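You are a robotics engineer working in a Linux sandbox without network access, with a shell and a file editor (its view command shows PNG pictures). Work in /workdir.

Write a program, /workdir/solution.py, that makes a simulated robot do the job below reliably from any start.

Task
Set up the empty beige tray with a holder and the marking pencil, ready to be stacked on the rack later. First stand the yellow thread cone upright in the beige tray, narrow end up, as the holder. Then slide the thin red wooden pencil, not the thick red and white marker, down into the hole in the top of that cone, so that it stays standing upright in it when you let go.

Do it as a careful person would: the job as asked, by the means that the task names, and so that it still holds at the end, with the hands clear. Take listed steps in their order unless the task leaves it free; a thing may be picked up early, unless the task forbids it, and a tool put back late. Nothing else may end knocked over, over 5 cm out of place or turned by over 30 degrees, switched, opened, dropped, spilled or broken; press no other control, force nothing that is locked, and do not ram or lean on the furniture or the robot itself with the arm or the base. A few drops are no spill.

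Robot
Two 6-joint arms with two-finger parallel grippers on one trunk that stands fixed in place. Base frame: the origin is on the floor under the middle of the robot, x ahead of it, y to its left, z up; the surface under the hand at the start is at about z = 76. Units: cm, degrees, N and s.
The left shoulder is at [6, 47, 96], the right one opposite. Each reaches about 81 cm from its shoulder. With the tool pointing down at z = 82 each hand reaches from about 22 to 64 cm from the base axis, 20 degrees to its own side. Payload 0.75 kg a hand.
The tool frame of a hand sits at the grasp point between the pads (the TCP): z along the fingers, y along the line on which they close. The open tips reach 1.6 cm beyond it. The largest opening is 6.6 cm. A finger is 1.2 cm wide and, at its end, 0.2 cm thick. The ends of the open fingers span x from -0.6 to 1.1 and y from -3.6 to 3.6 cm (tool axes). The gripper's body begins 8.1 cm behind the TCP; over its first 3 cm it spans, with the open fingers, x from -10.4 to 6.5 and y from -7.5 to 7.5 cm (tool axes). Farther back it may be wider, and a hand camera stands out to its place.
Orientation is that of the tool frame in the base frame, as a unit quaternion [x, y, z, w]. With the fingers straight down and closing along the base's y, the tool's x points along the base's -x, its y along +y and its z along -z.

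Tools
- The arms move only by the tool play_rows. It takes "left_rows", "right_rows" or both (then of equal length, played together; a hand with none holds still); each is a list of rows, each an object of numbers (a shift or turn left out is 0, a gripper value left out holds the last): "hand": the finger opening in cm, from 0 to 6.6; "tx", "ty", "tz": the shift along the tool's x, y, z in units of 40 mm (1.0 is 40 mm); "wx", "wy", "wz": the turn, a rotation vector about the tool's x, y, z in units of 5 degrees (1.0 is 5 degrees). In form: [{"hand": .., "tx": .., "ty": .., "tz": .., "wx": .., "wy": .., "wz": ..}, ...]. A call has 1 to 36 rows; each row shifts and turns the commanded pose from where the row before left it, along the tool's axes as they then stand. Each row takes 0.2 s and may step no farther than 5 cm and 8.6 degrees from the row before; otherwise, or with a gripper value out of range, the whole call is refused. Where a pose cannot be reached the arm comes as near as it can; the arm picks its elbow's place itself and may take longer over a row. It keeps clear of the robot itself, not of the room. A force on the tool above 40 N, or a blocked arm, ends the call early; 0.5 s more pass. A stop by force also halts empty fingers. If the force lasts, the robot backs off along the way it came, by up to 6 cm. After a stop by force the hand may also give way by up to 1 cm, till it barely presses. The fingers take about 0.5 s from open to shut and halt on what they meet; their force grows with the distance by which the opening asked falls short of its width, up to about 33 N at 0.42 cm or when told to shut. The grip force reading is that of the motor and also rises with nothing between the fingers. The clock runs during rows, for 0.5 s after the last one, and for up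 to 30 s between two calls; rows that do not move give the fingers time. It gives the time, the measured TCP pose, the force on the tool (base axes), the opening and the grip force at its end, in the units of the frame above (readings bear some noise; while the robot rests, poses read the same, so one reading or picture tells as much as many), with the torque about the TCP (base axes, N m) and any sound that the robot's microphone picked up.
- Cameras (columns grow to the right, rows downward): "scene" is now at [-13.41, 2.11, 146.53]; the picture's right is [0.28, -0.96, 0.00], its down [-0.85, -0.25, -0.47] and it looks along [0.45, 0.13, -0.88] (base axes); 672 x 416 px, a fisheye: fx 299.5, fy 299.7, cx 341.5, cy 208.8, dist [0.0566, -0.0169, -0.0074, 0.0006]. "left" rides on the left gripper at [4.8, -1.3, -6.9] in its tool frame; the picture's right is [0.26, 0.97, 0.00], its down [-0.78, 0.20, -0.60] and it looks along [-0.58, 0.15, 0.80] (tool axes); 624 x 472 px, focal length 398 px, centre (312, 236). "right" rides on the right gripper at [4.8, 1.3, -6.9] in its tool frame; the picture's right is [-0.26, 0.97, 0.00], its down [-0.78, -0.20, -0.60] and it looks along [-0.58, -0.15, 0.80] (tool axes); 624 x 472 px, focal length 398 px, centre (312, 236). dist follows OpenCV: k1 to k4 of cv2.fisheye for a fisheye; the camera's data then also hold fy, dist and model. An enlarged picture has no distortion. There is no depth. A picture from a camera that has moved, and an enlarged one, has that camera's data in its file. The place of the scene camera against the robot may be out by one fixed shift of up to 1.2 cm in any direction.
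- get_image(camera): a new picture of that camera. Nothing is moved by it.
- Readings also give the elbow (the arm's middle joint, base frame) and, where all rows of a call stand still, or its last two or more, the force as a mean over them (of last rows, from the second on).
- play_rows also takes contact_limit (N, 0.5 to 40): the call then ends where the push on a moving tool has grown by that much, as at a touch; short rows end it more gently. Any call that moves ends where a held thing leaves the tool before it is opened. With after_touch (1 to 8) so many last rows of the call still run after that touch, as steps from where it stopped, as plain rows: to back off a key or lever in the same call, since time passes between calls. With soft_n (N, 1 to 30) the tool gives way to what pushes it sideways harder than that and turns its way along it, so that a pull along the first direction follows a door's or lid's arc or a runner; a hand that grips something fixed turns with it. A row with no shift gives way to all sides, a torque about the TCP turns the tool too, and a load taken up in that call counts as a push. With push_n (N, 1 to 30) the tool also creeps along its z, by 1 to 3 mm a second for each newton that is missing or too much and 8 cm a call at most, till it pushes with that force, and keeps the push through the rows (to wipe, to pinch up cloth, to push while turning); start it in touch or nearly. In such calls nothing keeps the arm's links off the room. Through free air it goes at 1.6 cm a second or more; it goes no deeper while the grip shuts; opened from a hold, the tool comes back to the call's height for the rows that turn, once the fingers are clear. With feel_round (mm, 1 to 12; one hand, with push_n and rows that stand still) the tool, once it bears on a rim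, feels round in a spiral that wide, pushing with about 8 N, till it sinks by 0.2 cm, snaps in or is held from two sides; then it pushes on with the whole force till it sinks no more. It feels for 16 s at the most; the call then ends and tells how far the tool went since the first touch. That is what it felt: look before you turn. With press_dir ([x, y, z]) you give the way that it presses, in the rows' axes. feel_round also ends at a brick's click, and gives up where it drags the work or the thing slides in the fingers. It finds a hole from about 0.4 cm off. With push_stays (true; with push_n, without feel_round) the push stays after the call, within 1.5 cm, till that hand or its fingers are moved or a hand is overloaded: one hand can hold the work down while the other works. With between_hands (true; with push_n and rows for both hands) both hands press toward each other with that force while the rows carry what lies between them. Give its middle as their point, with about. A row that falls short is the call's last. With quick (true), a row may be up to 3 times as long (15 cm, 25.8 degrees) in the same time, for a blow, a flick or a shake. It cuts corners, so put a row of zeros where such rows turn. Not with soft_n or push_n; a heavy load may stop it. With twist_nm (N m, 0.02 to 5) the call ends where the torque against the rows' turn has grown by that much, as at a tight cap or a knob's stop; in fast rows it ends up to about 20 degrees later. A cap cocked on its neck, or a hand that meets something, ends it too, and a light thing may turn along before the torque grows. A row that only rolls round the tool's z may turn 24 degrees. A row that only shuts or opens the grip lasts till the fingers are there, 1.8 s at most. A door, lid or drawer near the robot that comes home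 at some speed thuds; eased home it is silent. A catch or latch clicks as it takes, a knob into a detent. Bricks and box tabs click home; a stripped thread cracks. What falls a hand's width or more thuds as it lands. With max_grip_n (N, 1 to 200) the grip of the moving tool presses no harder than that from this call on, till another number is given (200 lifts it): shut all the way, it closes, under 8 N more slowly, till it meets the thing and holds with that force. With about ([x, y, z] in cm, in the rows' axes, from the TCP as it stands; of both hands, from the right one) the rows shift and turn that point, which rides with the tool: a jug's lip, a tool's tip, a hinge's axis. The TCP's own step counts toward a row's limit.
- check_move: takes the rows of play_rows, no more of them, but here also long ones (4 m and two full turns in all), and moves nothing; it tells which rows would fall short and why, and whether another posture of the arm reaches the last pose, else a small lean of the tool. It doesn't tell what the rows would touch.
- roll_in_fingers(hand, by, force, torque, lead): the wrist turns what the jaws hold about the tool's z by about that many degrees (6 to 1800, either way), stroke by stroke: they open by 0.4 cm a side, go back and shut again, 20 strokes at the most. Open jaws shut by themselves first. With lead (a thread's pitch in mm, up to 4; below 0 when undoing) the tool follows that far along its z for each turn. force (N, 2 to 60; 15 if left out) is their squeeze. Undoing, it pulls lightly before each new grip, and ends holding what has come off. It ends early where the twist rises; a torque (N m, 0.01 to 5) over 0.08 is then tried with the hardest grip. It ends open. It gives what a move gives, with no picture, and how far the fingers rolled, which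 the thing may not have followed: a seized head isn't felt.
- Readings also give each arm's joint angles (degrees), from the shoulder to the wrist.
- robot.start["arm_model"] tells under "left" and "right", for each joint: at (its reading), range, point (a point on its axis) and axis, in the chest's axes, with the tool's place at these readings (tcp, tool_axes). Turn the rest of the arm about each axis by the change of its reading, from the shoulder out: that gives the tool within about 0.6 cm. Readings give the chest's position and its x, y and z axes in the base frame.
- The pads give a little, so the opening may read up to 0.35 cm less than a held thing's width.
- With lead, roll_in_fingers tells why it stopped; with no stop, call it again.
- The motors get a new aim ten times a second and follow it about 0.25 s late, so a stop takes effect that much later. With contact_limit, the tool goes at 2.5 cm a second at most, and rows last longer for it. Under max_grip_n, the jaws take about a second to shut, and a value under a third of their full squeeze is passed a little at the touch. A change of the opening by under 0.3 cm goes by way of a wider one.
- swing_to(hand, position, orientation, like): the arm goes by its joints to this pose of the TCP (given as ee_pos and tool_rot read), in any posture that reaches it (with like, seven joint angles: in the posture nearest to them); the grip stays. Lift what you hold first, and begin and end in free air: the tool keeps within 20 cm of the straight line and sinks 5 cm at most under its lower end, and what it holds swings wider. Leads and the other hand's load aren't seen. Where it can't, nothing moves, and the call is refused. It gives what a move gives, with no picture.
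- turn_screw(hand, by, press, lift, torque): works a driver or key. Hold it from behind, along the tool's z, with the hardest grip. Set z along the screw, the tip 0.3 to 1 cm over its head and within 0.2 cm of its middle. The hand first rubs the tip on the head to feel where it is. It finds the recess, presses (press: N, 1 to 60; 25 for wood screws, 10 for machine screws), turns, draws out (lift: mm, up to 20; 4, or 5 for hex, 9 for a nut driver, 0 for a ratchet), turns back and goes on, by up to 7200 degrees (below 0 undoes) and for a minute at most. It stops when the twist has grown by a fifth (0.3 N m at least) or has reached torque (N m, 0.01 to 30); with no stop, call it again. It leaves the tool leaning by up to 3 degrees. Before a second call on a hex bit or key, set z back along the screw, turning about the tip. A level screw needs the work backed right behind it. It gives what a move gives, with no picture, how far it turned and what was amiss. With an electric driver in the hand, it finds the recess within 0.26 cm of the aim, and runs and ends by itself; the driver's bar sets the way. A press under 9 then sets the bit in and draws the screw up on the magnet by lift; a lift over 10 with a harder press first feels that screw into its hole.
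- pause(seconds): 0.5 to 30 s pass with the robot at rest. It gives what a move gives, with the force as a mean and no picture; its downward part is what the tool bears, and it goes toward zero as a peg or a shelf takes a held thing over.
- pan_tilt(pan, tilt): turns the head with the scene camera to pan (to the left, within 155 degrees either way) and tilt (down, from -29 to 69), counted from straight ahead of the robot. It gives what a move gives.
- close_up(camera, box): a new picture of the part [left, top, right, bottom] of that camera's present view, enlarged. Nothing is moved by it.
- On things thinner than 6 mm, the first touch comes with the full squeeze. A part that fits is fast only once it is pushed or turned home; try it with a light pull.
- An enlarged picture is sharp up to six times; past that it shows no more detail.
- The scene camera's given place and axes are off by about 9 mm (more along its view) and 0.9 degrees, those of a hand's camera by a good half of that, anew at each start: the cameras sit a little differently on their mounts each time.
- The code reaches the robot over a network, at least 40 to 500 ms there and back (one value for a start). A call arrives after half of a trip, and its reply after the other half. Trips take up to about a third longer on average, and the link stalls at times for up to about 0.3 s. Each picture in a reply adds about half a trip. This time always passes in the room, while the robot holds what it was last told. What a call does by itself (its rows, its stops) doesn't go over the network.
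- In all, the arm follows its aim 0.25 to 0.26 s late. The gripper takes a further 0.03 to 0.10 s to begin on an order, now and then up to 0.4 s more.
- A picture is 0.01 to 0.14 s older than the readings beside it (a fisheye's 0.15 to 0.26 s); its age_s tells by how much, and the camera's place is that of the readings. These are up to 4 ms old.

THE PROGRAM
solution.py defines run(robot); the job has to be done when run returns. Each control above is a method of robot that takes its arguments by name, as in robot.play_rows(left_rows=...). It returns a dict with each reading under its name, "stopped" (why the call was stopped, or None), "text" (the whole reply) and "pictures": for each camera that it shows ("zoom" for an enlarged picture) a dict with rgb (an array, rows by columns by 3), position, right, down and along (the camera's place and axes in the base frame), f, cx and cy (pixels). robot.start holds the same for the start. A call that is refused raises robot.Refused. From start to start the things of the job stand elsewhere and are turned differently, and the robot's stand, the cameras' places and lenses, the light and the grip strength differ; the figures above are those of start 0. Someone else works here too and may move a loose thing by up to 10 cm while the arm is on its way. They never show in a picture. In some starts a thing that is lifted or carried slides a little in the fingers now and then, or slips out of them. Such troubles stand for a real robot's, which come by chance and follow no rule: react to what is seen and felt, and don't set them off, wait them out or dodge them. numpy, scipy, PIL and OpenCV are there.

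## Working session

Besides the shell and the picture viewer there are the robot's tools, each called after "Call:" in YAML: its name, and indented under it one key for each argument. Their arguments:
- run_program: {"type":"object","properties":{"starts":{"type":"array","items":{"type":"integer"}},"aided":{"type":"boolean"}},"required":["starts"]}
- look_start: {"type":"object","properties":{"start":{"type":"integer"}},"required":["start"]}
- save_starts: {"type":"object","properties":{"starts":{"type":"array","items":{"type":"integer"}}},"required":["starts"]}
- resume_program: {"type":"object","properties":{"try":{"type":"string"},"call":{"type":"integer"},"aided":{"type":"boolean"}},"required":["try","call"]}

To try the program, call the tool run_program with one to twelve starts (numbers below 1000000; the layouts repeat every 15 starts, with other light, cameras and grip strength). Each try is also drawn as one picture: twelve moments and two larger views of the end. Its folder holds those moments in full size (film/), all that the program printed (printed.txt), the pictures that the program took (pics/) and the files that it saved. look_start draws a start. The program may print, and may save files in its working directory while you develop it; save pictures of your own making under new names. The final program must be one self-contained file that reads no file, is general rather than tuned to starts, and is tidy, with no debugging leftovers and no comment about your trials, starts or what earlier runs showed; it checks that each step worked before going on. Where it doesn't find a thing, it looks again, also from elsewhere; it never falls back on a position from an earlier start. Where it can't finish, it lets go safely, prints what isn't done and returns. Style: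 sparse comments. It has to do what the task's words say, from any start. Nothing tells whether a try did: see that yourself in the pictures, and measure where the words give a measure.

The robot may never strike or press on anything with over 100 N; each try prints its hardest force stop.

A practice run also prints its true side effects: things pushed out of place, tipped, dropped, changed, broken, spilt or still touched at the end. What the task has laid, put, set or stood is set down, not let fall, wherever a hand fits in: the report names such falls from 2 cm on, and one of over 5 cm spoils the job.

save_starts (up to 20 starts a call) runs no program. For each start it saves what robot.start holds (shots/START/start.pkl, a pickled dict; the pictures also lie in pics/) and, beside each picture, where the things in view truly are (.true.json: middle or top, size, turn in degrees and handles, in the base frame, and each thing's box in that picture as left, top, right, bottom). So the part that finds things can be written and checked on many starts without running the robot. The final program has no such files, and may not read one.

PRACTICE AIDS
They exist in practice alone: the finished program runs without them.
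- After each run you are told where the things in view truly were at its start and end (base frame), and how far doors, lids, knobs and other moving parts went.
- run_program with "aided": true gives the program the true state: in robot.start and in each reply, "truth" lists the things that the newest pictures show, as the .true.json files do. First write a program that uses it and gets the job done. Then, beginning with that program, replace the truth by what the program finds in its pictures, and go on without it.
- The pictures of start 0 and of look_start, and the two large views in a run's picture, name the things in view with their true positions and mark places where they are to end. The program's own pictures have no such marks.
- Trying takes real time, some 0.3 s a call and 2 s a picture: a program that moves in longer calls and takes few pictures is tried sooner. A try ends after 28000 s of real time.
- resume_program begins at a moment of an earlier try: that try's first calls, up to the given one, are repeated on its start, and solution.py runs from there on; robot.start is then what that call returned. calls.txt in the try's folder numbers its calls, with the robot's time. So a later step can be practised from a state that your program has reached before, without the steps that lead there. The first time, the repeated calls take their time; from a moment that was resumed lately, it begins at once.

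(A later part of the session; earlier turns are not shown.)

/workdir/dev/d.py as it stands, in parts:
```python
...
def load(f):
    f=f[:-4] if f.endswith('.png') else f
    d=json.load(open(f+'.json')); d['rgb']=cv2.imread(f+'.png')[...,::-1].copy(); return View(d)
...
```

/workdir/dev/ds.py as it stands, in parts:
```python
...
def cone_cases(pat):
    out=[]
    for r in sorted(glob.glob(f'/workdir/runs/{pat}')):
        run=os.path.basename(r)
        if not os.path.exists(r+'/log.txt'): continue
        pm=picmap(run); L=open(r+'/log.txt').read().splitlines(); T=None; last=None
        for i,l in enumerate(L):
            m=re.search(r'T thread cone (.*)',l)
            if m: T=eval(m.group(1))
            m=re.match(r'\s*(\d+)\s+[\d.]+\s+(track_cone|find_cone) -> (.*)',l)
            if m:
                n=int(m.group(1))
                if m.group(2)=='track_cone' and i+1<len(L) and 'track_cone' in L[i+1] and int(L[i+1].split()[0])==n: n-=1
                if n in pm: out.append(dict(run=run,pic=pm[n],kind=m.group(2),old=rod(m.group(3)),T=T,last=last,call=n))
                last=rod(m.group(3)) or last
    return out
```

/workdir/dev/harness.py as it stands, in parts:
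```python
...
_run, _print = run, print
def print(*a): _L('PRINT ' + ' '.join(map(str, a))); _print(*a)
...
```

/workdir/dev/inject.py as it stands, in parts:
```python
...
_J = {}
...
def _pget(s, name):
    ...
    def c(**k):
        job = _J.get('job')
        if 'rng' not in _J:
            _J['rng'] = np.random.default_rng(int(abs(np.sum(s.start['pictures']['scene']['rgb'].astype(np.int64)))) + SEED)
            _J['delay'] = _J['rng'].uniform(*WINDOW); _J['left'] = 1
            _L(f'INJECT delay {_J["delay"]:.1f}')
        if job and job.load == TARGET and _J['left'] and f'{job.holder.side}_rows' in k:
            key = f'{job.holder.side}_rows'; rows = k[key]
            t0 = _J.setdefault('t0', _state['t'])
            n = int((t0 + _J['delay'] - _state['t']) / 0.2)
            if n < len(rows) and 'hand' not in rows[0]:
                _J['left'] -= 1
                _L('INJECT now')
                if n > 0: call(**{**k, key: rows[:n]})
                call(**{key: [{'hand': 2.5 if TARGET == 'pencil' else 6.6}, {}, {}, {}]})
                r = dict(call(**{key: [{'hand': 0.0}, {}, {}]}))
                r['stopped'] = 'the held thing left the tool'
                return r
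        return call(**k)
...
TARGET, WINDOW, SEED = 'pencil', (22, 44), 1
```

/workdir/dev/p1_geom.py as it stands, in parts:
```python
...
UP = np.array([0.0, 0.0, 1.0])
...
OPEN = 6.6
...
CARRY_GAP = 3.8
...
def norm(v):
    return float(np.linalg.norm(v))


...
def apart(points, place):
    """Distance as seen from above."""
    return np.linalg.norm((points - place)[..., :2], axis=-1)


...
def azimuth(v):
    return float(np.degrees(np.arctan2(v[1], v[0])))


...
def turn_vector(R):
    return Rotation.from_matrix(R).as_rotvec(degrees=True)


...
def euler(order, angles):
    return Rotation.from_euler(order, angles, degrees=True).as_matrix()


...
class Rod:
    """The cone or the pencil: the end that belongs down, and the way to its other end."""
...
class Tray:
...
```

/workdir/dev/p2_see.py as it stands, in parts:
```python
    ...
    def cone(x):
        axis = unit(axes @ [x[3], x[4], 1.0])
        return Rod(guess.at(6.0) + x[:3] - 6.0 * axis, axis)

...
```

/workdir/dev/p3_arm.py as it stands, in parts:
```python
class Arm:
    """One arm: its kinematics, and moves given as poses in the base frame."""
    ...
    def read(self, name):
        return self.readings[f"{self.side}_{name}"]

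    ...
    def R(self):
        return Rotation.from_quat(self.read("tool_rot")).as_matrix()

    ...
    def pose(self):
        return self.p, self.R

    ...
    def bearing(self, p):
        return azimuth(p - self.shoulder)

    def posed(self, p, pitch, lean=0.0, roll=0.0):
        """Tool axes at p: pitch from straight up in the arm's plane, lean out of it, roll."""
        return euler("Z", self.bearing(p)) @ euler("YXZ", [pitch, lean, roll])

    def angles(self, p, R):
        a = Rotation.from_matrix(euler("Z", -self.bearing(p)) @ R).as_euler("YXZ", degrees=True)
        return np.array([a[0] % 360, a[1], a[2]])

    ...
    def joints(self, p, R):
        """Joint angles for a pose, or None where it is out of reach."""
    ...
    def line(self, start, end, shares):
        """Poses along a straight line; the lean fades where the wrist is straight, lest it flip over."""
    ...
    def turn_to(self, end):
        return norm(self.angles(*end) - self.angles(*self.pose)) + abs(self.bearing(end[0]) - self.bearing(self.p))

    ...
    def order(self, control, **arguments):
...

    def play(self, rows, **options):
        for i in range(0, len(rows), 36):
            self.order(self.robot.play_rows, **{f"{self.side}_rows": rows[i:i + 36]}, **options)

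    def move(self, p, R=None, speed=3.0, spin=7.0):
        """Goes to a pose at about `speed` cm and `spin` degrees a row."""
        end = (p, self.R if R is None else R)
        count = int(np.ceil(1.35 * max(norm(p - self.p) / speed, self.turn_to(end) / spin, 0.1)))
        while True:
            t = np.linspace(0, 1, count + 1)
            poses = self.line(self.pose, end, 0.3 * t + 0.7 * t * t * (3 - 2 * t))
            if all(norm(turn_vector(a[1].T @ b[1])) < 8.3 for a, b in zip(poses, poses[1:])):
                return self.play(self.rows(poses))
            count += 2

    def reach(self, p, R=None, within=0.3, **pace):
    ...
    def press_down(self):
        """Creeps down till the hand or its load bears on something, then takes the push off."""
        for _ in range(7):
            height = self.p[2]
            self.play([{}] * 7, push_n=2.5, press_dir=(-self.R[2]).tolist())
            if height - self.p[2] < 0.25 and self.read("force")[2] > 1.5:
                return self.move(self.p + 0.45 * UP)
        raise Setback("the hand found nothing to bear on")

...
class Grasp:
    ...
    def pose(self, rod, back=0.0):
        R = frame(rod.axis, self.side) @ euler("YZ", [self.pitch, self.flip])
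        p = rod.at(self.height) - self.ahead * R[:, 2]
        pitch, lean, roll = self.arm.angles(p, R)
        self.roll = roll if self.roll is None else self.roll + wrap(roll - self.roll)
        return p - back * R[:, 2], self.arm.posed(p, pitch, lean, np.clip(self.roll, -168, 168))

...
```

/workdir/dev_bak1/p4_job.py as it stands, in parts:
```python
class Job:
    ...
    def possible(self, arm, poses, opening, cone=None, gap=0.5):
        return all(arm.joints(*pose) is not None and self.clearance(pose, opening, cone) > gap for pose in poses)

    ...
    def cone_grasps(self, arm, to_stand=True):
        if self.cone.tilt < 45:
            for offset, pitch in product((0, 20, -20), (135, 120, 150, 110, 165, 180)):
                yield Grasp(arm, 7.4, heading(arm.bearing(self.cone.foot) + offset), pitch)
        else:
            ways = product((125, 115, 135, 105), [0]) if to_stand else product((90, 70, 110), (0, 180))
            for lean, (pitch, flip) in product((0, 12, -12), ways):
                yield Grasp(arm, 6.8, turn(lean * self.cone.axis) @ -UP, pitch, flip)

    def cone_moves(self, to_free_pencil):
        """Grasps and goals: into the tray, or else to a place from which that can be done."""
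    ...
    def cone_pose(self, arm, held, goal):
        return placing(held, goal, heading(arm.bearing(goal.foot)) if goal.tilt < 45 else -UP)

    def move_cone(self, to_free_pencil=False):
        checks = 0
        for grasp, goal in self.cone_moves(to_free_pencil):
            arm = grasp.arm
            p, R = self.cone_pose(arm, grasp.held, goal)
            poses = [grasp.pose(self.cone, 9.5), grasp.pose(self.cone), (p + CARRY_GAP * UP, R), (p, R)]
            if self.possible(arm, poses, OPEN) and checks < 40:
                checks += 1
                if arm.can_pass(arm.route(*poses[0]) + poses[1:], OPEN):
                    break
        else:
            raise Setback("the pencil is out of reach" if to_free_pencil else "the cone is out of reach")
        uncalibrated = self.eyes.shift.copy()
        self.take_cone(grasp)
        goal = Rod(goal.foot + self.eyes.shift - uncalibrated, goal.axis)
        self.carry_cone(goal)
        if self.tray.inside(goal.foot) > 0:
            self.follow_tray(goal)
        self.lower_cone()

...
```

```bash
cd /workdir && grep -H "SHORT" runs/02[345]_*/log.txt runs/01[679]_*/log.txt | grep -v start109 | sed 's/runs\///; s/\/log.txt//; s/F\[.*\] w/w/; s/  */ /g' | cut -c1-130 | head -50; sed -n 90,95p runs/025_start10/calls.txt | cut -c1-300; cat dev/e10.py | head -30
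```

```text
023_start104: 93 125.0 > r n21 p[41.43, -15.78, 101.16] w0.6 q[41, -4, 0, 124, -9, 1, 9] SHORT 
023_start108:145 205.2 > r n34 p[33.52, -9.69, 112.74] w3.53 q[54, -14, 0, 121, -6, -1, 5] SHORT 
023_start121: 81 101.6 > r n21 p[38.14, -24.76, 101.6] w0.54 q[34, -19, 0, 138, 13, 2, -13] SHORT 
023_start121: 85 106.8 > r n20 p[37.9, -24.23, 101.89] w0.54 q[36, -20, 0, 139, 14, 0, -14] SHORT 
023_start122: 29 47.0 > r n2 p[26.5, -13.63, 90.22] w6.63 q[58, -3, 0, 139, -2, -1, 1] SHORT 
023_start122: 30 48.2 > r n2 p[26.82, -13.36, 90.56] w6.63 q[58, -3, 0, 138, -2, 0, 2] SHORT 
023_start122: 41 61.2 > r n3 p[30.45, -8.02, 87.8] w4.71 q[58, 11, 0, 125, -18, 0, 18] SHORT 
023_start123: 42 56.0 > l n10 p[34.68, 11.51, 100.41] w6.53 q[51, -6, 0, 127, -6, -1, 4] SHORT 
023_start126:122 207.4 > r n34 p[30.92, -18.17, 104.95] w3.46 q[49, -25, 0, 141, -10, -2, 12] SHORT 
024_start1: 12 16.2 > r n24 p[26.51, -19.93, 100.53] w6.62 q[53, -30, 0, 148, -17, 2, 16] SHORT 
024_start1: 13 17.1 > r n6 p[26.51, -19.88, 100.29] w6.62 q[53, -29, 0, 148, -20, 1, 19] SHORT 
024_start6: 2 6.1 > l n3 p[27.67, 2.81, 105.28] w6.62 q[64, 45, 0, 22, 0, 124, 64] SHORT 
024_start9:120 160.0 > r n21 p[40.91, -30.39, 101.52] w0.67 q[25, -20, 0, 139, 8, 1, -8] SHORT 
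025_start10: 92 131.7 > r n21 p[40.46, -49.85, 101.28] w0.62 q[-5, -29, 0, 147, 12, 2, -12] SHORT 
025_start11: 12 19.3 > r n23 p[35.81, -15.98, 100.46] w6.6 q[46, -10, 0, 131, -14, 2, 13] SHORT 
025_start13:200 270.2 > r n30 p[32.1, -20.23, 102.95] w3.46 q[46, -24, 0, 143, -8, -2, 8] SHORT 
025_start5:216 304.6 > r n21 p[31.16, -19.15, 101.7] w0.54 q[48, -23, 0, 141, -14, 2, 15] SHORT 
025_start8:238 357.0 > r n21 p[36.65, -15.49, 101.62] w0.58 q[46, -10, 0, 130, -10, 1, 10] SHORT 
016_start5: 26 37.9 > r n4 p[25.38, -26.64, 89.69] w6.58 q[46, -23, 0, 160, -4, -1, 2] SHORT 
017_start105:111 157.7 > r n30 p[34.37, -14.4, 104.28] w3.5 q[49, -14, 0, 131, -9, -1, 11] SHORT 
017_start106:101 157.0 > r n21 p[39.67, -18.79, 101.67] w0.69 q[40, -10, 0, 130, 12, 1, -12] SHORT 
017_start111:111 148.4 > r n32 p[31.23, -17.02, 104.4] w3.57 q[50, -22, 0, 139, -7, -2, 8] SHORT 
019_start115: 48 55.1 > r n6 p[38.02, -4.6, 86.46] w4.74 q[53, 23, 0, 111, -18, 1, 18] SHORT 
019_start115: 49 56.1 > r n7 {'push_n': 2.5} p[38.03, -4.53, 86.23] w4.74 q[53, 24, 0, 111, -18, 0, 18] SHORT 
019_start115: 86 113.9 > r n21 p[40.57, -48.42, 101.37] w0.56 q[-2, -29, 0, 147, 10, 2, -10] SHORT 
019_start117:104 135.6 > r n21 p[35.57, -28.71, 101.05] w0.59 q[32, -28, 0, 146, -8, 2, 8] SHORT 
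019_start118: 78 95.3 > r n21 p[40.41, -50.02, 101.27] w0.53 q[-5, -29, 0, 147, 14, 2, -14] SHORT 
019_start119: 54 82.5 > r n6 p[40.26, -10.52, 89.01] w6.62 q[47, 15, 0, 118, -14, 0, 15] SHORT 
019_start119: 68 98.3 > r n6 p[42.93, -8.96, 85.69] w4.65 q[46, 24, 0, 111, 25, 0, -24] SHORT 
90 121.5 s play_rows
91 128.2 s play_rows
92 131.7 s play_rows
93 131.8 s close_up
94 132.5 s check_move
95 132.7 s check_move
def run(robot):
    rd=dict(robot.start)
    arm=Arm(robot,rd,'left')
    show=lambda t: _print(t,arm.p,np.round(arm.angles(*arm.pose)),np.round(arm.read('joint angles'),1))
    arm.park(); show('parked')
    arm=Arm(robot,rd,'right'); arm.park()
    for pitch,z in ((90,104),(120,100),(150,100),(90,110)):
        d=heading(60); 
        p=at_height(arm.shoulder+55*d,z); R=arm.posed(p,pitch); arm.travel(p,R)
        w=p-arm.hand*R[:,2]; r=np.sqrt(60.58**2-(w[2]-96)**2)-apart(w,arm.shoulder)
        for over in (-0.7,0,1,3):
            arm.reach(p+(r+over)*d,R,speed=2.0); show(over)
        arm.move(p+(r-3)*d,R); arm.reach(p+(r-3)*d,R); show('back')
        if arm.read('joint angles')[3]<12: break
    # flipped wrist
    arm.park(); p=np.array([28.,-50,112]); R=arm.posed(p,130); j=arm.joints(p,R); j[4]+=170; j[5]*=-1; j[6]-=170
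    R=euler('Z',arm.bearing(p))@euler('YXZ',[130,5,0])
    try:
        r=robot.swing_to(hand='right',position=p.tolist(),like=j.tolist(),orientation=Rotation.from_matrix(R).as_quat().tolist()); rd.update(r); show('flip')
        arm.park(); show('parked')
    except Exception as e: _print(e)
```

```bash
cd /workdir && cat > dev/e11.py <<'E'


def run(robot):
    st=robot.start
    _print(list(st.keys()))
    if 'arm_model' not in st:
        import pickle
        st['arm_model']=pickle.load(open('/workdir/shots/10/start.pkl','rb'))['arm_model']
    rd=dict(st)
    arm=Arm(robot,rd,'right')
    p=np.array([41.,-50,105.2]); end=(p,arm.posed(p,90))
    def short(rows):
        t=robot.check_move(right_rows=rows)['text']
        return t[t.find('row'):][:40] if 'fall short' in t else 'ok'
    _print(arm.angles(*arm.pose), arm.read('joint angles'))
    for lean in (0,0.4,-0.4,1,-1,2):
        out=[]
        for count in (12,13,14,17,21,30):
            poses=arm.line(arm.pose,end,np.linspace(0,1,count+1))
            poses=[poses[0]]+[(q,R@euler('X',lean)) for q,R in poses[1:]]
            out.append(short(arm.rows(poses)))
        _print(lean,out)
    rows=[]
    t=np.linspace(0,1,22); poses=arm.line(arm.pose,end,0.3*t+0.7*t*t*(3-2*t))
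    _print(short(arm.rows(poses)))
    r=robot.play_rows(right_rows=arm.rows(poses)); rd.update(r); _print(r['text'][:700])
    for _ in range(2):
        arm.move(*end); _print(arm.p,arm.angles(*arm.pose),arm.read('joint angles'),rd['text'][:300])
E
./build e11.py
```

```text
1421 solution.py
```

Call:
resume_program:
  try: "025_start10"
  call: 91
  aided: true

```text
start 10: the program ran to its end; ended at 139 s after 40 calls; force stops 0; side effects: pencil is still touched; picture: runs/026_start10/film.png
truly, at the start (base frame, cm): thread cone middle [48.7, -30.4, 81.8], turned 105.0 degrees; button tray middle [38.5, -4.2, 77.0], turned -27.0 degrees; pencil middle [39.5, -41.9, 76.4], turned 38.0 degrees; thread cone middle [58.0, 29.0, 88.2], turned 90.0 degrees; lamp gooseneck middle [67.8, -40.7, 92.3], turned to 0.2 degrees (shut 0.0, open -30.0); full bobbin middle [70.3, 45.0, 76.8], turned 90.0 degrees; empty bobbin middle [70.3, 41.8, 76.8], turned 90.0 degrees; bobbin tray middle [72.0, 45.0, 76.8], turned 94.0 degrees; lamp button middle [61.1, -39.5, 79.7], slid to -0.0 (shut 0.0, open 0.2); empty bobbin middle [73.7, 48.2, 76.8], turned 90.0 degrees; full bobbin middle [73.7, 45.0, 76.8], turned 90.0 degrees; full bobbin middle [73.7, 41.8, 76.8], turned 90.0 degrees; gooseneck lamp middle [59.5, -39.5, 77.7], turned 90.0 degrees; pattern weight middle [56.0, -55.0, 78.2], turned 90.0 degrees
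truly, at the end (base frame, cm): thread cone middle [38.6, -4.5, 82.2], turned 137.0 degrees; button tray middle [38.6, -4.1, 77.0], turned -27.0 degrees; pencil middle [41.9, -49.7, 99.9], turned -75.0 degrees; lamp gooseneck middle [67.8, -40.7, 92.3], turned to 0.2 degrees (shut 0.0, open -30.0); pattern weight middle [56.0, -55.0, 78.2], turned 90.0 degrees; marker pen middle [37.5, -66.8, 76.9], turned 90.0 degrees; gooseneck lamp middle [59.5, -39.5, 77.7], turned 90.0 degrees; thread cone middle [58.0, 29.0, 88.2], turned 90.0 degrees
truly, parts that move: lamp gooseneck turns from 0 (shut) to -30 (open) degrees: 0.2 at the start, 0.2 to 0.2 on the way, 0.2 at the end; lamp button slides from 0 (shut) to 2 (open) mm: -0 at the start, -0 to -0 on the way, -0 at the end; table drawer slides from 0 (shut) to 220 (open) mm: 0 at the start, 0 to 0 on the way, 0 at the end; presser foot lifter turns from 0 (shut) to 70 (open) degrees: -0 at the start, -0 to -0 on the way, -0 at the end; presser foot slides from -1 (shut) to 11 (open) mm: 0.1 at the start, 0.1 to 0.1 on the way, 0.1 at the end
ow 10, 11, 12, 13 (row 10: the arm can'", 'row 10, 11, 12, 13, 14 (row 10: the arm ', 'row 12, 13, 14, 15, 16, 17 (row 12: the ', 'row 15, 16, 17, 18, 19, 20, 21 (row 15: ', 'row 21, 22, 23, 24, 25, 26, 27, 28, 29, ']
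1 ["row 9 (row 9: the arm can't take that po", "row 10, 11 (row 10: the arm can't take t", "row 10 (row 10: the arm can't take that ", 'row 12, 13, 14, 15, 16, 17 (row 12: the ', 'row 15, 16, 17, 18, 19, 20 (row 15: the ', 'ok']
-1 ["row 9, 10, 11, 12 (row 9: the arm can't ", 'row 9, 10, 11, 12, 13 (row 9: the arm ca', 'row 10, 11, 12, 13, 14 (row 10: the arm ', 'row 12, 13, 14, 15, 16, 17 (row 12: the ', 'row 15, 16, 17, 18, 19, 20 (row 15: the ', "row 24, 25 (row 24: the arm can't take t"]
2 ["row 9, 10, 11, 12 (row 9: the arm can't ", 'row 9, 10, 11, 12, 13 (row 9: the arm ca', 'row 10, 11, 12, 13, 14 (row 10: the arm ', 'row 12, 13, 14, 15, 16, 17 (row 12: the ', 'row 15, 16, 17, 18, 19, 20 (row 15: the ', "row 23, 24, 25, 26 (row 23: the arm can'"]
row 14, 15 (row 14: the arm can't take t
time_s: 136.5
left_ee_pos: [27.86, 49.99, 112.0]
left_tool_rot: [-0.067, 0.998, -0.001, 0.001]
left_force: [1.0, 0.2, -1.5]
left_ft_torque: [0.0, 0.01, 0.0]
left_grip_width: 6.61
left_grasp_force: 0.0
left_joint angles: [-7.9, -25.1, 0.0, 103.0, 0.1, 102.0, -0.2]
left_elbow: [-1.25, 45.74, 125.76]
right_ee_pos: [41.23, -49.9, 101.28]
right_tool_rot: [0.035, 0.867, -0.019, 0.497]
right_force: [11.6, -1.1, 2.1]
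right_ft_torque: [0.01, 0.37, 0.13]
right_grip_width: 0.56
right_grasp_force: 33.1
right_joint angles: [-4.9, -27.1, 0.0, 145.1, 9.3, 2.5, -9.5]
right_elbow: [-2.42, -46.49, 125.54]
right hand out of reach, approached as far as the arm can: row 14 (row 14: the arm can't take that pose f
[ 40.84 -50.08 105.87] [88.69 -0.02 -0.27] [-5.3, -24.6, 0.0, 157.3, -0.6, -44.0, 0.1] time_s: 138.3
left_ee_pos: [27.85, 49.99, 112.0]
left_tool_rot: [-0.067, 0.998, -0.001, 0.001]
left_force: [1.0, -0.3, 0.2]
left_ft_torque: [0.0, -0.01, 0.03]
left_grip_width: 6.61
left_grasp_force: 0.1
left_joint angles: [-7.9, -25.1, 0.0, 103.0, 0.1, 102.0, -0.2]
left_elbow: [-1.25, 45.74, 125.76]
[ 40.94 -50.06 105.26] [89.6   0.02  0.18] [-5.1, -23.6, 0.0, 157.4, -0.2, -44.1, 0.2] time_s: 139.2
left_ee_pos: [27.85, 49.99, 112.0]
left_tool_rot: [-0.067, 0.998, -0.001, 0.001]
left_force: [0.3, -0.7, 0.6]
left_ft_torque: [-0.03, 0.01, 0.02]
left_grip_width: 6.61
left_grasp_force: 0.1
left_joint angles: [-7.9, -25.1, 0.0, 103.0, 0.1, 102.0, -0.2]
left_elbow: [-1.25, 45.74, 125.76
```

```bash
cd /workdir && grep -h "take_cone(" runs/02[345]_*/log.txt runs/01[679]_*/log.txt | sed 's/.*Grasp(//; s/side.*\],//; s/,f.*//' | sort | uniq -c; python3 - <<'E'
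def sub(p, old, new):
    s=open(p).read(); assert s.count(old)==1, (p, old, s.count(old)); open(p,'w').write(s.replace(old,new))
A='dev/p3_arm.py'
sub(A, '''    def move(self, p, R=None, speed=3.0, spin=7.0):
        """Goes to a pose at about `speed` cm and `spin` degrees a row."""
        end = (p, self.R if R is None else R)
        count = int(np.ceil(1.35 * max(norm(p - self.p) / speed, self.turn_to(end) / spin, 0.1)))
        while True:
            t = np.linspace(0, 1, count + 1)
            poses = self.line(self.pose, end, 0.3 * t + 0.7 * t * t * (3 - 2 * t))
            if all(norm(turn_vector(a[1].T @ b[1])) < 8.3 for a, b in zip(poses, poses[1:])):
                return self.play(self.rows(poses))
            count += 2
''', '''    def eased(self, end, speed, spin):
        """Rows to a pose, of about `speed` cm and `spin` degrees each."""
        count = int(np.ceil(1.35 * max(norm(end[0] - self.p) / speed, self.turn_to(end) / spin, 0.1)))
        while True:
            t = np.linspace(0, 1, count + 1)
            poses = self.line(self.pose, end, 0.3 * t + 0.7 * t * t * (3 - 2 * t))
            if all(norm(turn_vector(a[1].T @ b[1])) < 8.3 for a, b in zip(poses, poses[1:])):
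                return self.rows(poses)
            count += 2

    def move(self, p, R=None, speed=3.0, spin=7.0):
        """Goes to a pose, and starts again where the arm stalls as its wrist passes through straight."""
        end = (p, self.R if R is None else R)
        for _ in range(4):
            if self.play(self.eased(end, speed, spin)) or abs(self.read("joint angles")[5]) > 5:
                return
''')
sub(A, '''    def play(self, rows, **options):
        for i in range(0, len(rows), 36):
            self.order(self.robot.play_rows, **{f"{self.side}_rows": rows[i:i + 36]}, **options)
''', '''    def play(self, rows, **options):
        """Plays rows; false where one of them fell short."""
        for i in range(0, len(rows), 36):
            self.order(self.robot.play_rows, **{f"{self.side}_rows": rows[i:i + 36]}, **options)
            if "out of reach" in self.readings["text"]:
                return False
        return True
''')
sub(A, '''            self.play([{}] * 7, push_n=2.5, press_dir=(-self.R[2]).tolist())
            if height - self.p[2] < 0.25 and self.read("force")[2] > 1.5:
''', '''            played = self.play([{}] * 7, push_n=2.5, press_dir=(-self.R[2]).tolist())
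            if played and height - self.p[2] < 0.25 and self.read("force")[2] > 1.5:
''')
J='dev/p4_job.py'
sub(J, '''            if self.possible(arm, poses, OPEN) and checks < 40:
''', '''            if checks < 40 and self.possible(arm, poses, OPEN) and all(abs(arm.joints(*pose)[5]) > 8 for pose in poses):
''')
E
cat > /tmp/t3.py <<'E'
exec(open('/workdir/dev/ds.py').read())
exec(open('/workdir/dev/p4_job.py').read())
class Rb: pass
rb=Rb(); rb.start=pickle.load(open('/workdir/shots/0/start.pkl','rb'))
L={0:(47.5,-7.7,39.9,9.8,114),1:(30.9,-13.5,30.2,4,7),2:(34.8,-1.6,40.2,10.8,3),3:(42.1,-3.7,46.4,15.5,39),4:(40,-21.8,34.3,-2.8,140),5:(26.5,-15.8,31.1,4,76),6:(31.7,-12.2,33.3,9.7,37),7:(40.5,-5.2,41.9,14.3,88),8:(33.1,-17.1,33.7,7.1,83),9:(44.3,-9.9,37.8,11,97),10:(48.7,-30.4,38.5,-4.2,153),11:(44,-9.4,34.4,6.8,3),12:(48.2,-38.3,34.3,-7.7,160),13:(34.5,-22,38.8,-.8,178),14:(41.7,-8.1,36.1,14.5,12)}
for k,(cx,cy,tx,ty,yaw) in L.items():
    job=Job(rb); job.cone=Rod(np.array([cx,cy,76.2]),UP); job.tray=Tray(np.array([tx,ty,76.]),yaw)
    class T: lamp=None
    job.table=T
    out=[]
    for grasp,goal in islice(job.cone_moves(False),36):
        arm=grasp.arm
        p,R=job.cone_pose(arm,grasp.held,goal)
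        poses=[grasp.pose(job.cone,9.5),grasp.pose(job.cone),(p+CARRY_GAP*UP,R),(p,R)]
        if job.possible(arm,poses,OPEN) and abs(azimuth(grasp.side)-arm.bearing(job.cone.foot))<1:
            out.append(f"{arm.side[0]}{grasp.pitch}:{[round(arm.joints(*q)[5]) for q in poses]}".replace(' ',''))
    print(k,*out[:5])
E
./py /tmp/t3.py
```

```text
      4 left,h7.4,p120
      1 left,h7.4,p135
      1 right,h6.8,p115
      3 right,h7.4,p110
     13 right,h7.4,p120
     32 right,h7.4,p135
     36 right,h7.4,p150
0 r135:[5,2,21,16] r120:[-25,-23,-5,-9] r150:[34,27,49,44] r110:[-46,-39,-21,-25] l135:[18,21,0,-6]
1 r135:[-3,-15,7,1] r120:[-38,-43,-18,-24] r150:[25,10,32,26] r165:[48,33,57,51] r180:[70,54,83,78]
2 r135:[3,-2,23,18] r120:[-28,-27,-3,-7] r150:[31,23,51,46] r110:[-51,-44,-19,-23] l135:[5,1,0,-7]
3 r120:[-26,-24,12,8] r110:[-47,-40,-5,-8] l135:[10,9,1,-5] l120:[-20,-16,-24,-30] l150:[39,35,26,20]
4 r135:[-2,-15,3,-3] r120:[-38,-42,-23,-29] r150:[25,10,27,21] r165:[48,33,51,45] r180:[70,55,75,69]
5 r135:[-2,-19,7,2] r150:[25,6,32,27] r165:[46,29,57,52] r180:[67,50,85,79] l135:[14,16,0,-7]
6 r135:[-2,-14,16,11] r120:[-37,-41,-10,-14] r150:[25,11,42,37] r110:[-65,-60,-26,-30] r165:[49,34,72,66]
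7 r135:[3,-2,31,27] r120:[-28,-27,4,0] r110:[-50,-43,-12,-16] l135:[11,10,-1,-8] l120:[-19,-15,-27,-34]
8 r135:[-3,-17,12,7] r120:[-39,-45,-13,-17] r150:[24,9,38,33] r165:[47,32,65,60] l135:[19,23,-1,-8]
9 r135:[2,-3,21,16] r120:[-29,-28,-5,-9] r150:[30,22,49,44] r110:[-51,-45,-21,-25] l135:[18,21,-2,-8]
10 r135:[-2,-11,4,-2] r120:[-35,-38,-21,-27] r150:[26,14,28,23] r110:[-61,-56,-38,-44] r165:[50,37,53,47]
11 r135:[2,-3,13,7] r120:[-29,-28,-12,-17] r150:[31,22,38,33] r110:[-51,-44,-29,-33] r165:[57,46,65,60]
12 r135:[-2,-14,-1,-8] r120:[-37,-41,-27,-34] r150:[25,11,23,17] r110:[-66,-60,-45,-51] r165:[49,34,46,40]
13 r135:[-2,-19,7,2] r150:[24,7,32,27] r165:[47,30,57,52] r180:[67,50,84,78] l120:[-3,9,-16,-21]
14 r135:[2,-3,25,21] r120:[-29,-29,-1,-5] r150:[30,21,56,51] r110:[-52,-45,-17,-21] l135:[14,15,-5,-12]
```

```bash
cd /workdir && python3 - <<'E'
def sub(p, old, new):
    s=open(p).read(); assert s.count(old)==1, (p, old, s.count(old)); open(p,'w').write(s.replace(old,new))
J='dev/p4_job.py'
sub(J, "abs(arm.joints(*pose)[5]) > 8 for", "abs(arm.joints(*pose)[5]) > 5 for")
sub(J, "(135, 120, 150, 110, 165, 180)", "(150, 135, 120, 165, 110, 180)")
E
sed -i "s/^TARGET, WINDOW, SEED = .*/TARGET, WINDOW, SEED = 'cone', (6, 20), 2/" dev/inject.py; ./build inject.py
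```

```text
1437 solution.py
```

Call:
run_program:
  starts: [0,2,3,5,6,7,9,10,12,13]
  aided: true

```text
start 0: the program ran to its end; ended at 182 s after 128 calls; force stops 0; side effects: none; picture: runs/027_start0/film.png
truly, at the start (base frame, cm): thread cone middle [47.5, -7.7, 81.8], turned -63.0 degrees; button tray middle [39.9, 9.8, 77.0], turned 114.0 degrees; pencil middle [51.4, -14.0, 76.4], turned -1.0 degrees; pocket piece middle [61.5, -3.0, 76.0]; lamp button middle [66.1, -24.5, 79.7], slid to -0.0 (shut 0.0, open 0.2); lamp gooseneck middle [72.8, -25.7, 92.3], turned to 0.2 degrees (shut 0.0, open -30.0); gooseneck lamp middle [64.5, -24.5, 77.7], turned 90.0 degrees; marker pen middle [42.5, -47.8, 76.9], turned 90.0 degrees; table drawer middle [47.7, 11.0, 66.2], slid to 0.0 (shut 0.0, open 22.0)
truly, at the end (base frame, cm): thread cone middle [40.8, 10.0, 82.2], turned -49.0 degrees; button tray middle [39.9, 9.8, 77.0], turned 114.0 degrees; pencil middle [40.6, 9.9, 85.0], turned 79.0 degrees; marker pen middle [42.5, -47.8, 76.9], turned 90.0 degrees; thread cone middle [63.0, 44.0, 88.2], turned 90.0 degrees
truly, parts that move: lamp button slides from 0 (shut) to 2 (open) mm: -0 at the start, -0 to -0 on the way, -0 at the end; lamp gooseneck turns from 0 (shut) to -30 (open) degrees: 0.2 at the start, 0.2 to 0.2 on the way, 0.2 at the end; table drawer slides from 0 (shut) to 220 (open) mm: 0 at the start, 0 to 0 on the way, 0 at the end; presser foot lifter turns from 0 (shut) to 70 (open) degrees: -0 at the start, -0 to -0 on the way, -0 at the end
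Setback: the cone has been moved
Done: the cone stands in the tray and the pencil stands in the cone.

start 2: the program ran to its end; ended at 288 s after 174 calls; force stops 0; side effects: none; picture: runs/027_start2/film.png
truly, at the start (base frame, cm): thread cone middle [34.8, -1.6, 81.8], turned 99.0 degrees; button tray middle [40.2, 10.8, 77.0], turned -177.0 degrees; pencil middle [33.2, -23.3, 76.4], turned -121.0 degrees; pocket piece middle [56.5, -18.0, 76.0]; test swatch middle [56.0, 13.0, 76.0]; marker pen middle [37.5, -45.7, 76.9], turned 90.0 degrees; pocket facing middle [56.5, -2.0, 76.0]; thread cone middle [58.0, 29.0, 88.2], turned 90.0 degrees; table drawer middle [42.7, -4.0, 66.2], slid to 0.0 (shut 0.0, open 22.0)
truly, at the end (base frame, cm): thread cone middle [37.8, 11.2, 82.2], turned -25.0 degrees; button tray middle [40.1, 11.3, 77.0], turned -177.0 degrees; pencil middle [38.0, 11.1, 85.0], turned -171.0 degrees; marker pen middle [37.5, -45.7, 76.9], turned 90.0 degrees; thread cone middle [58.0, 29.0, 88.2], turned 90.0 degrees; pattern weight middle [56.0, -55.0, 78.2], turned 90.0 degrees
truly, parts that move: table drawer slides from 0 (shut) to 220 (open) mm: 0 at the start, 0 to 0 on the way, 0 at the end; lamp gooseneck turns from 0 (shut) to -30 (open) degrees: 0.2 at the start, 0.2 to 0.2 on the way, 0.2 at the end; lamp button slides from 0 (shut) to 2 (open) mm: -0 at the start, -0 to -0 on the way, -0 at the end
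Setback: the right arm was stopped: the held thing left the tool
Done: the cone stands in the tray and the pencil stands in the cone.

start 3: the program ran to its end; ended at 182 s after 140 calls; force stops 0; side effects: none; picture: runs/027_start3/film.png
truly, at the start (base frame, cm): thread cone middle [42.1, -3.7, 81.8], turned 64.0 degrees; button tray middle [46.4, 15.5, 77.0], turned -141.0 degrees; pencil middle [52.0, -20.4, 76.4], turned -155.0 degrees
truly, at the end (base frame, cm): thread cone middle [46.6, 15.6, 82.2], turned 68.0 degrees; button tray middle [46.4, 15.6, 77.0], turned -141.0 degrees; pencil middle [46.4, 15.7, 85.0], turned -74.0 degrees; marker pen middle [44.5, -42.0, 76.9], turned 90.0 degrees
truly, parts that move: table drawer slides from 0 (shut) to 220 (open) mm: 0 at the start, 0 to 0 on the way, 0 at the end; lamp button slides from 0 (shut) to 2 (open) mm: -0 at the start, -0 to -0 on the way, -0 at the end; lamp gooseneck turns from 0 (shut) to -30 (open) degrees: 0.2 at the start, 0.2 to 0.2 on the way, 0.2 at the end; presser foot lifter turns from 0 (shut) to 70 (open) degrees: -0 at the start, -0 to -0 on the way, -0 at the end; presser foot slides from -1 (shut) to 11 (open) mm: 0.1 at the start, 0.1 to 0.1 on the way, 0.1 at the end
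Setback: the right arm was stopped: the held thing left the tool
Done: the cone stands in the tray and the pencil stands in the cone.

start 5: the program ran to its end; ended at 324 s after 231 calls; force stops 0; side effects: none; picture: runs/027_start5/film.png
truly, at the start (base frame, cm): thread cone middle [26.5, -15.8, 81.8], turned 59.0 degrees; button tray middle [31.1, 4.0, 77.0], turned 76.0 degrees; pencil middle [23.0, -33.9, 76.4], turned 82.0 degrees; thread cone middle [53.0, 24.0, 88.2], turned 90.0 degrees; full bobbin middle [65.3, 40.0, 76.8], turned 90.0 degrees; empty bobbin middle [65.3, 36.8, 76.8], turned 90.0 degrees; bobbin tray middle [67.0, 40.0, 76.8], turned 94.0 degrees; empty bobbin middle [68.7, 43.2, 76.8], turned 90.0 degrees; full bobbin middle [68.7, 40.0, 76.8], turned 90.0 degrees; full bobbin middle [68.7, 36.8, 76.8], turned 90.0 degrees
truly, at the end (base frame, cm): thread cone middle [30.7, 4.6, 82.2], turned 50.0 degrees; button tray middle [31.1, 4.1, 77.0], turned 76.0 degrees; pencil middle [30.8, 4.6, 85.0], turned 179.0 degrees; marker pen middle [32.5, -52.8, 76.9], turned 90.0 degrees; lamp gooseneck middle [62.8, -45.7, 92.3], turned to 0.2 degrees (shut 0.0, open -30.0); pattern weight middle [51.0, -60.0, 78.2], turned 90.0 degrees; thread cone middle [53.0, 24.0, 88.2], turned 90.0 degrees; lamp button middle [56.1, -44.5, 79.7], slid to -0.0 (shut 0.0, open 0.2); gooseneck lamp middle [54.5, -44.5, 77.7], turned 90.0 degrees
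truly, parts that move: lamp gooseneck turns from 0 (shut) to -30 (open) degrees: 0.2 at the start, 0.2 to 0.2 on the way, 0.2 at the end; lamp button slides from 0 (shut) to 2 (open) mm: -0 at the start, -0 to -0 on the way, -0 at the end
Setback: the right arm was stopped: the held thing left the tool
Setback: the cone has slid in the fingers
Done: the cone stands in the tray and the pencil stands in the cone.

start 6: the program ran to its end; ended at 383 s after 237 calls; force stops 0; side effects: none; picture: runs/027_start6/film.png
truly, at the start (base frame, cm): thread cone middle [31.7, -12.2, 81.8], turned 38.0 degrees; button tray middle [33.3, 9.7, 77.0], turned 37.0 degrees; pencil middle [36.3, -40.6, 76.4], turned 171.0 degrees; pocket facing middle [51.5, -7.0, 76.0]; test swatch middle [51.0, 8.0, 76.0]; thread cone middle [53.0, 24.0, 88.2], turned 90.0 degrees; lamp gooseneck middle [62.8, -45.7, 92.3], turned to 0.2 degrees (shut 0.0, open -30.0); pocket piece middle [51.5, -23.0, 76.0]; marker pen middle [32.5, -52.7, 76.9], turned 90.0 degrees; lamp button middle [56.1, -44.5, 79.7], slid to -0.0 (shut 0.0, open 0.2); gooseneck lamp middle [54.5, -44.5, 77.7], turned 90.0 degrees
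truly, at the end (base frame, cm): thread cone middle [32.8, 10.2, 82.2], turned 41.0 degrees; button tray middle [33.3, 9.8, 77.0], turned 37.0 degrees; pencil middle [33.0, 10.2, 85.0], turned 169.0 degrees; marker pen middle [32.5, -52.7, 76.9], turned 90.0 degrees; lamp gooseneck middle [62.8, -45.7, 92.3], turned to 0.2 degrees (shut 0.0, open -30.0); pattern weight middle [51.0, -60.0, 78.2], turned 90.0 degrees; lamp button middle [56.1, -44.5, 79.7], slid to -0.0 (shut 0.0, open 0.2); thread cone middle [53.0, 24.0, 88.2], turned 90.0 degrees; gooseneck lamp middle [54.5, -44.5, 77.7], turned 90.0 degrees
truly, parts that move: lamp gooseneck turns from 0 (shut) to -30 (open) degrees: 0.2 at the start, 0.2 to 0.2 on the way, 0.2 at the end; lamp button slides from 0 (shut) to 2 (open) mm: -0 at the start, -0 to -0 on the way, -0 at the end; presser foot lifter turns from 0 (shut) to 70 (open) degrees: -0 at the start, -0 to -0 on the way, -0 at the end; presser foot slides from -1 (shut) to 11 (open) mm: 0.1 at the start, 0.1 to 0.1 on the way, 0.1 at the end; needle bar slides from 0 (shut) to 31 (open) mm: 0 at the start, 0 to 0 on the way, 0 at the end; lamp head turns from 0 (shut) to 40 (open) degrees: 0 at the start, 0 to 0 on the way, 0 at the end
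Setback: the cone has slid in the fingers
Setback: the right arm was stopped: the held thing left the tool
Setback: the cone has slid in the fingers
Setback: the right arm was stopped: stopped in row 8 (right hand): the held thing left the tool; the commanded pose is now the measured one
Done: the cone stands in the tray and the pencil stands in the cone.

start 7: the program ran to its end; ended at 209 s after 146 calls; force stops 0; side effects: none; picture: runs/027_start7/film.png
truly, at the start (base frame, cm): thread cone middle [40.5, -5.2, 81.8], turned 18.0 degrees; button tray middle [41.9, 14.3, 77.0], turned 88.0 degrees; pencil middle [50.1, -31.8, 76.4], turned 178.0 degrees; thread cone middle [63.0, 24.0, 88.2], turned 90.0 degrees; test swatch middle [61.0, 8.0, 76.0]
truly, at the end (base frame, cm): thread cone middle [42.0, 14.4, 82.2], turned 23.0 degrees; button tray middle [41.8, 14.4, 77.0], turned 88.0 degrees; pencil middle [42.1, 14.3, 85.0], turned 179.0 degrees; marker pen middle [42.5, -48.3, 76.9], turned 90.0 degrees
truly, parts that move: table drawer slides from 0 (shut) to 220 (open) mm: 0 at the start, 0 to 0 on the way, 0 at the end; lamp gooseneck turns from 0 (shut) to -30 (open) degrees: 0.2 at the start, 0.2 to 0.2 on the way, 0.2 at the end; presser foot lifter turns from 0 (shut) to 70 (open) degrees: -0 at the start, -0 to -0 on the way, -0 at the end; lamp head turns from 0 (shut) to 40 (open) degrees: 0 at the start, 0 to 0 on the way, 0 at the end; lamp button slides from 0 (shut) to 2 (open) mm: -0 at the start, -0 to -0 on the way, -0 at the end; presser foot slides from -1 (shut) to 11 (open) mm: 0.1 at the start, 0.1 to 0.1 on the way, 0.1 at the end
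Setback: the right arm was stopped: the held thing left the tool
Done: the cone stands in the tray and the pencil stands in the cone.

start 9: the program ran to its end; ended at 378 s after 291 calls; force stops 0; side effects: none; picture: runs/027_start9/film.png
truly, at the start (base frame, cm): thread cone middle [44.3, -9.9, 81.8], turned -150.0 degrees; button tray middle [37.8, 11.0, 77.0], turned -83.0 degrees; pencil middle [46.7, -34.1, 76.4], turned 69.0 degrees; pocket facing middle [56.5, -2.0, 76.0]; test swatch middle [56.0, 13.0, 76.0]; thread cone middle [58.0, 29.0, 88.2], turned 90.0 degrees; table drawer middle [42.7, -4.0, 66.2], slid to 0.0 (shut 0.0, open 22.0)
truly, at the end (base frame, cm): thread cone middle [37.6, 11.5, 82.2], turned -143.0 degrees; button tray middle [37.8, 11.0, 77.0], turned -83.0 degrees; pencil middle [37.6, 11.2, 85.0], turned -107.0 degrees; marker pen middle [37.5, -47.6, 76.9], turned 90.0 degrees; thread cone middle [58.0, 29.0, 88.2], turned 90.0 degrees; pattern weight middle [56.0, -55.0, 78.2], turned 90.0 degrees
truly, parts that move: table drawer slides from 0 (shut) to 220 (open) mm: 0 at the start, 0 to 0 on the way, 0 at the end; lamp button slides from 0 (shut) to 2 (open) mm: -0 at the start, -0 to -0 on the way, -0 at the end; lamp gooseneck turns from 0 (shut) to -30 (open) degrees: 0.2 at the start, 0.2 to 0.2 on the way, 0.2 at the end; presser foot lifter turns from 0 (shut) to 70 (open) degrees: -0 at the start, -0 to -0 on the way, -0 at the end; lamp head turns from 0 (shut) to 40 (open) degrees: 0 at the start, 0 to 0 on the way, 0 at the end
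Setback: the cone is not where the hand expected it
Setback: the cone has slid in the fingers
Setback: the right arm was stopped: the held thing left the tool
Setback: the right arm was stopped: stopped in row 7 (right hand): the held thing left the tool; the commanded pose is now the measured one
Setback: the cone has slid in the fingers
Setback: the right arm was stopped: stopped in row 9 (right hand): the held thing left the tool; the commanded pose is now the measured one
Done: the cone stands in the tray and the pencil stands in the cone.

start 10: the program ran to its end; ended at 227 s after 161 calls; force stops 0; side effects: none; picture: runs/027_start10/film.png
truly, at the start (base frame, cm): thread cone middle [48.7, -30.4, 81.8], turned 105.0 degrees; button tray middle [38.5, -4.2, 77.0], turned -27.0 degrees; pencil middle [39.5, -41.9, 76.4], turned 38.0 degrees; thread cone middle [58.0, 29.0, 88.2], turned 90.0 degrees; lamp gooseneck middle [67.8, -40.7, 92.3], turned to 0.2 degrees (shut 0.0, open -30.0); full bobbin middle [70.3, 45.0, 76.8], turned 90.0 degrees; empty bobbin middle [70.3, 41.8, 76.8], turned 90.0 degrees; bobbin tray middle [72.0, 45.0, 76.8], turned 94.0 degrees; lamp button middle [61.1, -39.5, 79.7], slid to -0.0 (shut 0.0, open 0.2); empty bobbin middle [73.7, 48.2, 76.8], turned 90.0 degrees; full bobbin middle [73.7, 45.0, 76.8], turned 90.0 degrees; full bobbin middle [73.7, 41.8, 76.8], turned 90.0 degrees; gooseneck lamp middle [59.5, -39.5, 77.7], turned 90.0 degrees; pattern weight middle [56.0, -55.0, 78.2], turned 90.0 degrees
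truly, at the end (base frame, cm): thread cone middle [38.0, -4.0, 82.2], turned 100.0 degrees; button tray middle [38.4, -3.9, 77.0], turned -26.0 degrees; pencil middle [38.1, -4.0, 85.0], turned -178.0 degrees; marker pen middle [37.5, -66.8, 76.9], turned 90.0 degrees; thread cone middle [58.0, 29.0, 88.2], turned 90.0 degrees
truly, parts that move: lamp gooseneck turns from 0 (shut) to -30 (open) degrees: 0.2 at the start, 0.2 to 0.2 on the way, 0.2 at the end; lamp button slides from 0 (shut) to 2 (open) mm: -0 at the start, -0 to -0 on the way, -0 at the end; presser foot lifter turns from 0 (shut) to 70 (open) degrees: -0 at the start, -0 to -0 on the way, -0 at the end; table drawer slides from 0 (shut) to 220 (open) mm: 0 at the start, 0 to 0 on the way, 0 at the end; lamp head turns from 0 (shut) to 40 (open) degrees: 0 at the start, 0 to 0 on the way, 0 at the end; presser foot slides from -1 (shut) to 11 (open) mm: 0.1 at the start, 0.1 to 0.1 on the way, 0.1 at the end
Setback: the right arm was stopped: the held thing left the tool
Setback: the cone is not where the hand expected it
Done: the cone stands in the tray and the pencil stands in the cone.

start 12: the program ran to its end; ended at 283 s after 183 calls; force stops 0; side effects: none; picture: runs/027_start12/film.png
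truly, at the start (base frame, cm): thread cone middle [48.2, -38.3, 81.8], turned -4.0 degrees; button tray middle [34.3, -7.7, 77.0], turned 160.0 degrees; pencil middle [33.1, -33.6, 76.4], turned -63.0 degrees; thread cone middle [58.0, 29.0, 88.2], turned 90.0 degrees; marker pen middle [37.5, -65.1, 76.9], turned 90.0 degrees; lamp gooseneck middle [67.8, -40.7, 92.3], turned to 0.2 degrees (shut 0.0, open -30.0); pattern weight middle [56.0, -55.0, 78.2], turned 90.0 degrees; lamp button middle [61.1, -39.5, 79.7], slid to -0.0 (shut 0.0, open 0.2); gooseneck lamp middle [59.5, -39.5, 77.7], turned 90.0 degrees; flat screwdriver middle [63.8, 35.0, 77.2], turned 92.0 degrees; full bobbin middle [70.3, 45.0, 76.8], turned 90.0 degrees; empty bobbin middle [70.3, 41.8, 76.8], turned 90.0 degrees; pattern weight middle [58.0, -67.0, 78.2], turned 90.0 degrees
truly, at the end (base frame, cm): thread cone middle [34.2, -7.4, 82.2], turned -146.0 degrees; button tray middle [34.2, -7.6, 77.0], turned 159.0 degrees; pencil middle [34.0, -7.4, 85.0], turned -35.0 degrees; marker pen middle [37.5, -65.1, 76.9], turned 90.0 degrees; thread cone middle [58.0, 29.0, 88.2], turned 90.0 degrees; pattern weight middle [56.0, -55.0, 78.2], turned 90.0 degrees
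truly, parts that move: lamp gooseneck turns from 0 (shut) to -30 (open) degrees: 0.2 at the start, 0.2 to 0.2 on the way, 0.2 at the end; lamp button slides from 0 (shut) to 2 (open) mm: -0 at the start, -0 to -0 on the way, -0 at the end; presser foot lifter turns from 0 (shut) to 70 (open) degrees: -0 at the start, -0 to -0 on the way, -0 at the end; table drawer slides from 0 (shut) to 220 (open) mm: 0 at the start, 0 to 0 on the way, 0 at the end; needle bar slides from 0 (shut) to 31 (open) mm: 0 at the start, 0 to 0 on the way, 0 at the end; presser foot slides from -1 (shut) to 11 (open) mm: 0.1 at the start, 0.1 to 0.1 on the way, 0.1 at the end; lamp head turns from 0 (shut) to 40 (open) degrees: 0 at the start, 0 to 0 on the way, 0 at the end
Setback: the cone has been moved
Setback: the right arm was stopped: the held thing left the tool
Done: the cone stands in the tray and the pencil stands in the cone.

start 13: the program ran to its end; ended at 194 s after 154 calls; force stops 0; side effects: none; picture: runs/027_start13/film.png
truly, at the start (base frame, cm): thread cone middle [34.5, -22.0, 81.8], turned 33.0 degrees; button tray middle [38.8, -0.8, 77.0], turned -2.0 degrees; pencil middle [39.6, -43.5, 76.4], turned 93.0 degrees; thread cone middle [58.0, 29.0, 88.2], turned 90.0 degrees; lamp gooseneck middle [67.8, -40.7, 92.3], turned to 0.2 degrees (shut 0.0, open -30.0); pattern weight middle [56.0, -55.0, 78.2], turned 90.0 degrees; marker pen middle [37.5, -69.2, 76.9], turned 90.0 degrees; lamp button middle [61.1, -39.5, 79.7], slid to -0.0 (shut 0.0, open 0.2); gooseneck lamp middle [59.5, -39.5, 77.7], turned 90.0 degrees; flat screwdriver middle [63.8, 35.0, 77.2], turned 92.0 degrees; pattern weight middle [58.0, -67.0, 78.2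], turned 90.0 degrees
truly, at the end (base frame, cm): thread cone middle [39.6, -1.2, 82.2], turned 38.0 degrees; button tray middle [38.8, -0.8, 77.0], turned -2.0 degrees; pencil middle [39.6, -1.4, 85.0], turned -127.0 degrees; marker pen middle [37.5, -69.2, 76.9], turned 90.0 degrees; thread cone middle [58.0, 29.0, 88.2], turned 90.0 degrees; pattern weight middle [56.0, -55.0, 78.2], turned 90.0 degrees
truly, parts that move: lamp gooseneck turns from 0 (shut) to -30 (open) degrees: 0.2 at the start, 0.2 to 0.2 on the way, 0.2 at the end; lamp button slides from 0 (shut) to 2 (open) mm: -0 at the start, -0 to -0 on the way, -0 at the end; table drawer slides from 0 (shut) to 220 (open) mm: 0 at the start, 0 to 0 on the way, 0 at the end
Setback: the right arm was stopped: the held thing left the tool
Done: the cone stands in the tray and the pencil stands in the cone.
```

```bash
cd /workdir && grep -h "take_cone(" runs/024_start9/log.txt runs/027_start9/log.txt | sed 's/  */ /g'; ./lg 027_start9 30 125 | grep -E "T thread|PRINT|INJECT|take_cone|> . n3 0.0" | sed 's/  */ /g' | cut -c1-110 | head -70
```

```text
 11 11.9 take_cone(Grasp(right,h7.4,side[0.71 0.71 0. ],p150,f0.0,roll0.0))
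 9 11.9 take_cone(Grasp(right,h7.4,side[0.71 0.71 0. ],p150,f0.0,roll0.0))
 22 30.6 take_cone(Grasp(right,h7.4,side[0.59 0.81 0. ],p150,f0.0,roll0.0))
 52 65.9 take_cone(Grasp(right,h7.4,side[0.6 0.8 0. ],p150,f0.0,roll0.0))
 80 101.8 take_cone(Grasp(right,h7.4,side[0.61 0.8 0. ],p150,f0.0,roll0.0))
107 134.2 take_cone(Grasp(right,h7.4,side[0.59 0.8 0. ],p150,f0.0,roll0.0))
135 168.2 take_cone(Grasp(right,h7.4,side[0.6 0.8 0. ],p150,f0.0,roll0.0))
 38 50.4 T thread cone ([34.1, -9.8, 83.7], -146.0, 1)
 40 52.3 T thread cone ([34.7, -9.1, 82.6], -146.0, 1)
 41 52.3 PRINT Setback: the cone has slid in the fingers
 43 55.9 T thread cone ([35.1, -8.5, 83.0], -146.0, 2)
 45 58.1 T thread cone ([35.2, -8.6, 81.8], -146.0, 0)
 52 65.9 take_cone(Grasp(right,h7.4,side[0.6 0.8 0.],p150,f0.0,roll0.0))
 66 82.3 INJECT now
 68 86.1 PRINT Setback: the right arm was stopped: the held thing left the tool
 70 89.4 T thread cone ([35.4, -8.4, 81.8], -146.0, 0)
 80 101.8 take_cone(Grasp(right,h7.4,side[0.61 0.8 0.],p150,f0.0,roll0.0))
 95 120.1 T thread cone ([34.9, -8.8, 83.5], -145.0, 1)
 97 121.6 T thread cone ([34.9, -8.7, 85.8], -145.0, 1)
 99 124.0 T thread cone ([35.9, -6.7, 81.8], -146.0, 0)
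 99 124.0 PRINT Setback: the right arm was stopped: stopped in row 7 (right hand): the held thing left the too
107 134.2 take_cone(Grasp(right,h7.4,side[0.59 0.8 0.],p150,f0.0,roll0.0))
123 153.0 T thread cone ([36.1, -6.4, 81.9], -148.0, 3)
123 153.0 PRINT Setback: the cone has slid in the fingers
124 154.6 T thread cone ([36.0, -6.7, 82.0], -148.0, 1)
125 156.7 T thread cone ([36.4, -6.1, 82.2], -148.0, 3)
```

```bash
cd /workdir && grep -l "take_pencil(Grasp(left" runs/*/log.txt; python3 - <<'E'
p='dev/inject.py'
s=open(p).read()
s=s.replace("if job and job.load == TARGET and _J['left']","if job and job.load == TARGET and (NEAR is None or apart(job.holder.p, job.cone.foot) < NEAR) and _J['left']")
import re
s=re.sub(r"TARGET, WINDOW, SEED = .*","TARGET, WINDOW, SEED, NEAR = 'pencil', (0, 0.6), 3, 6",s)
open(p,'w').write(s)
E
./build inject.py
```

```text
1437 solution.py
```

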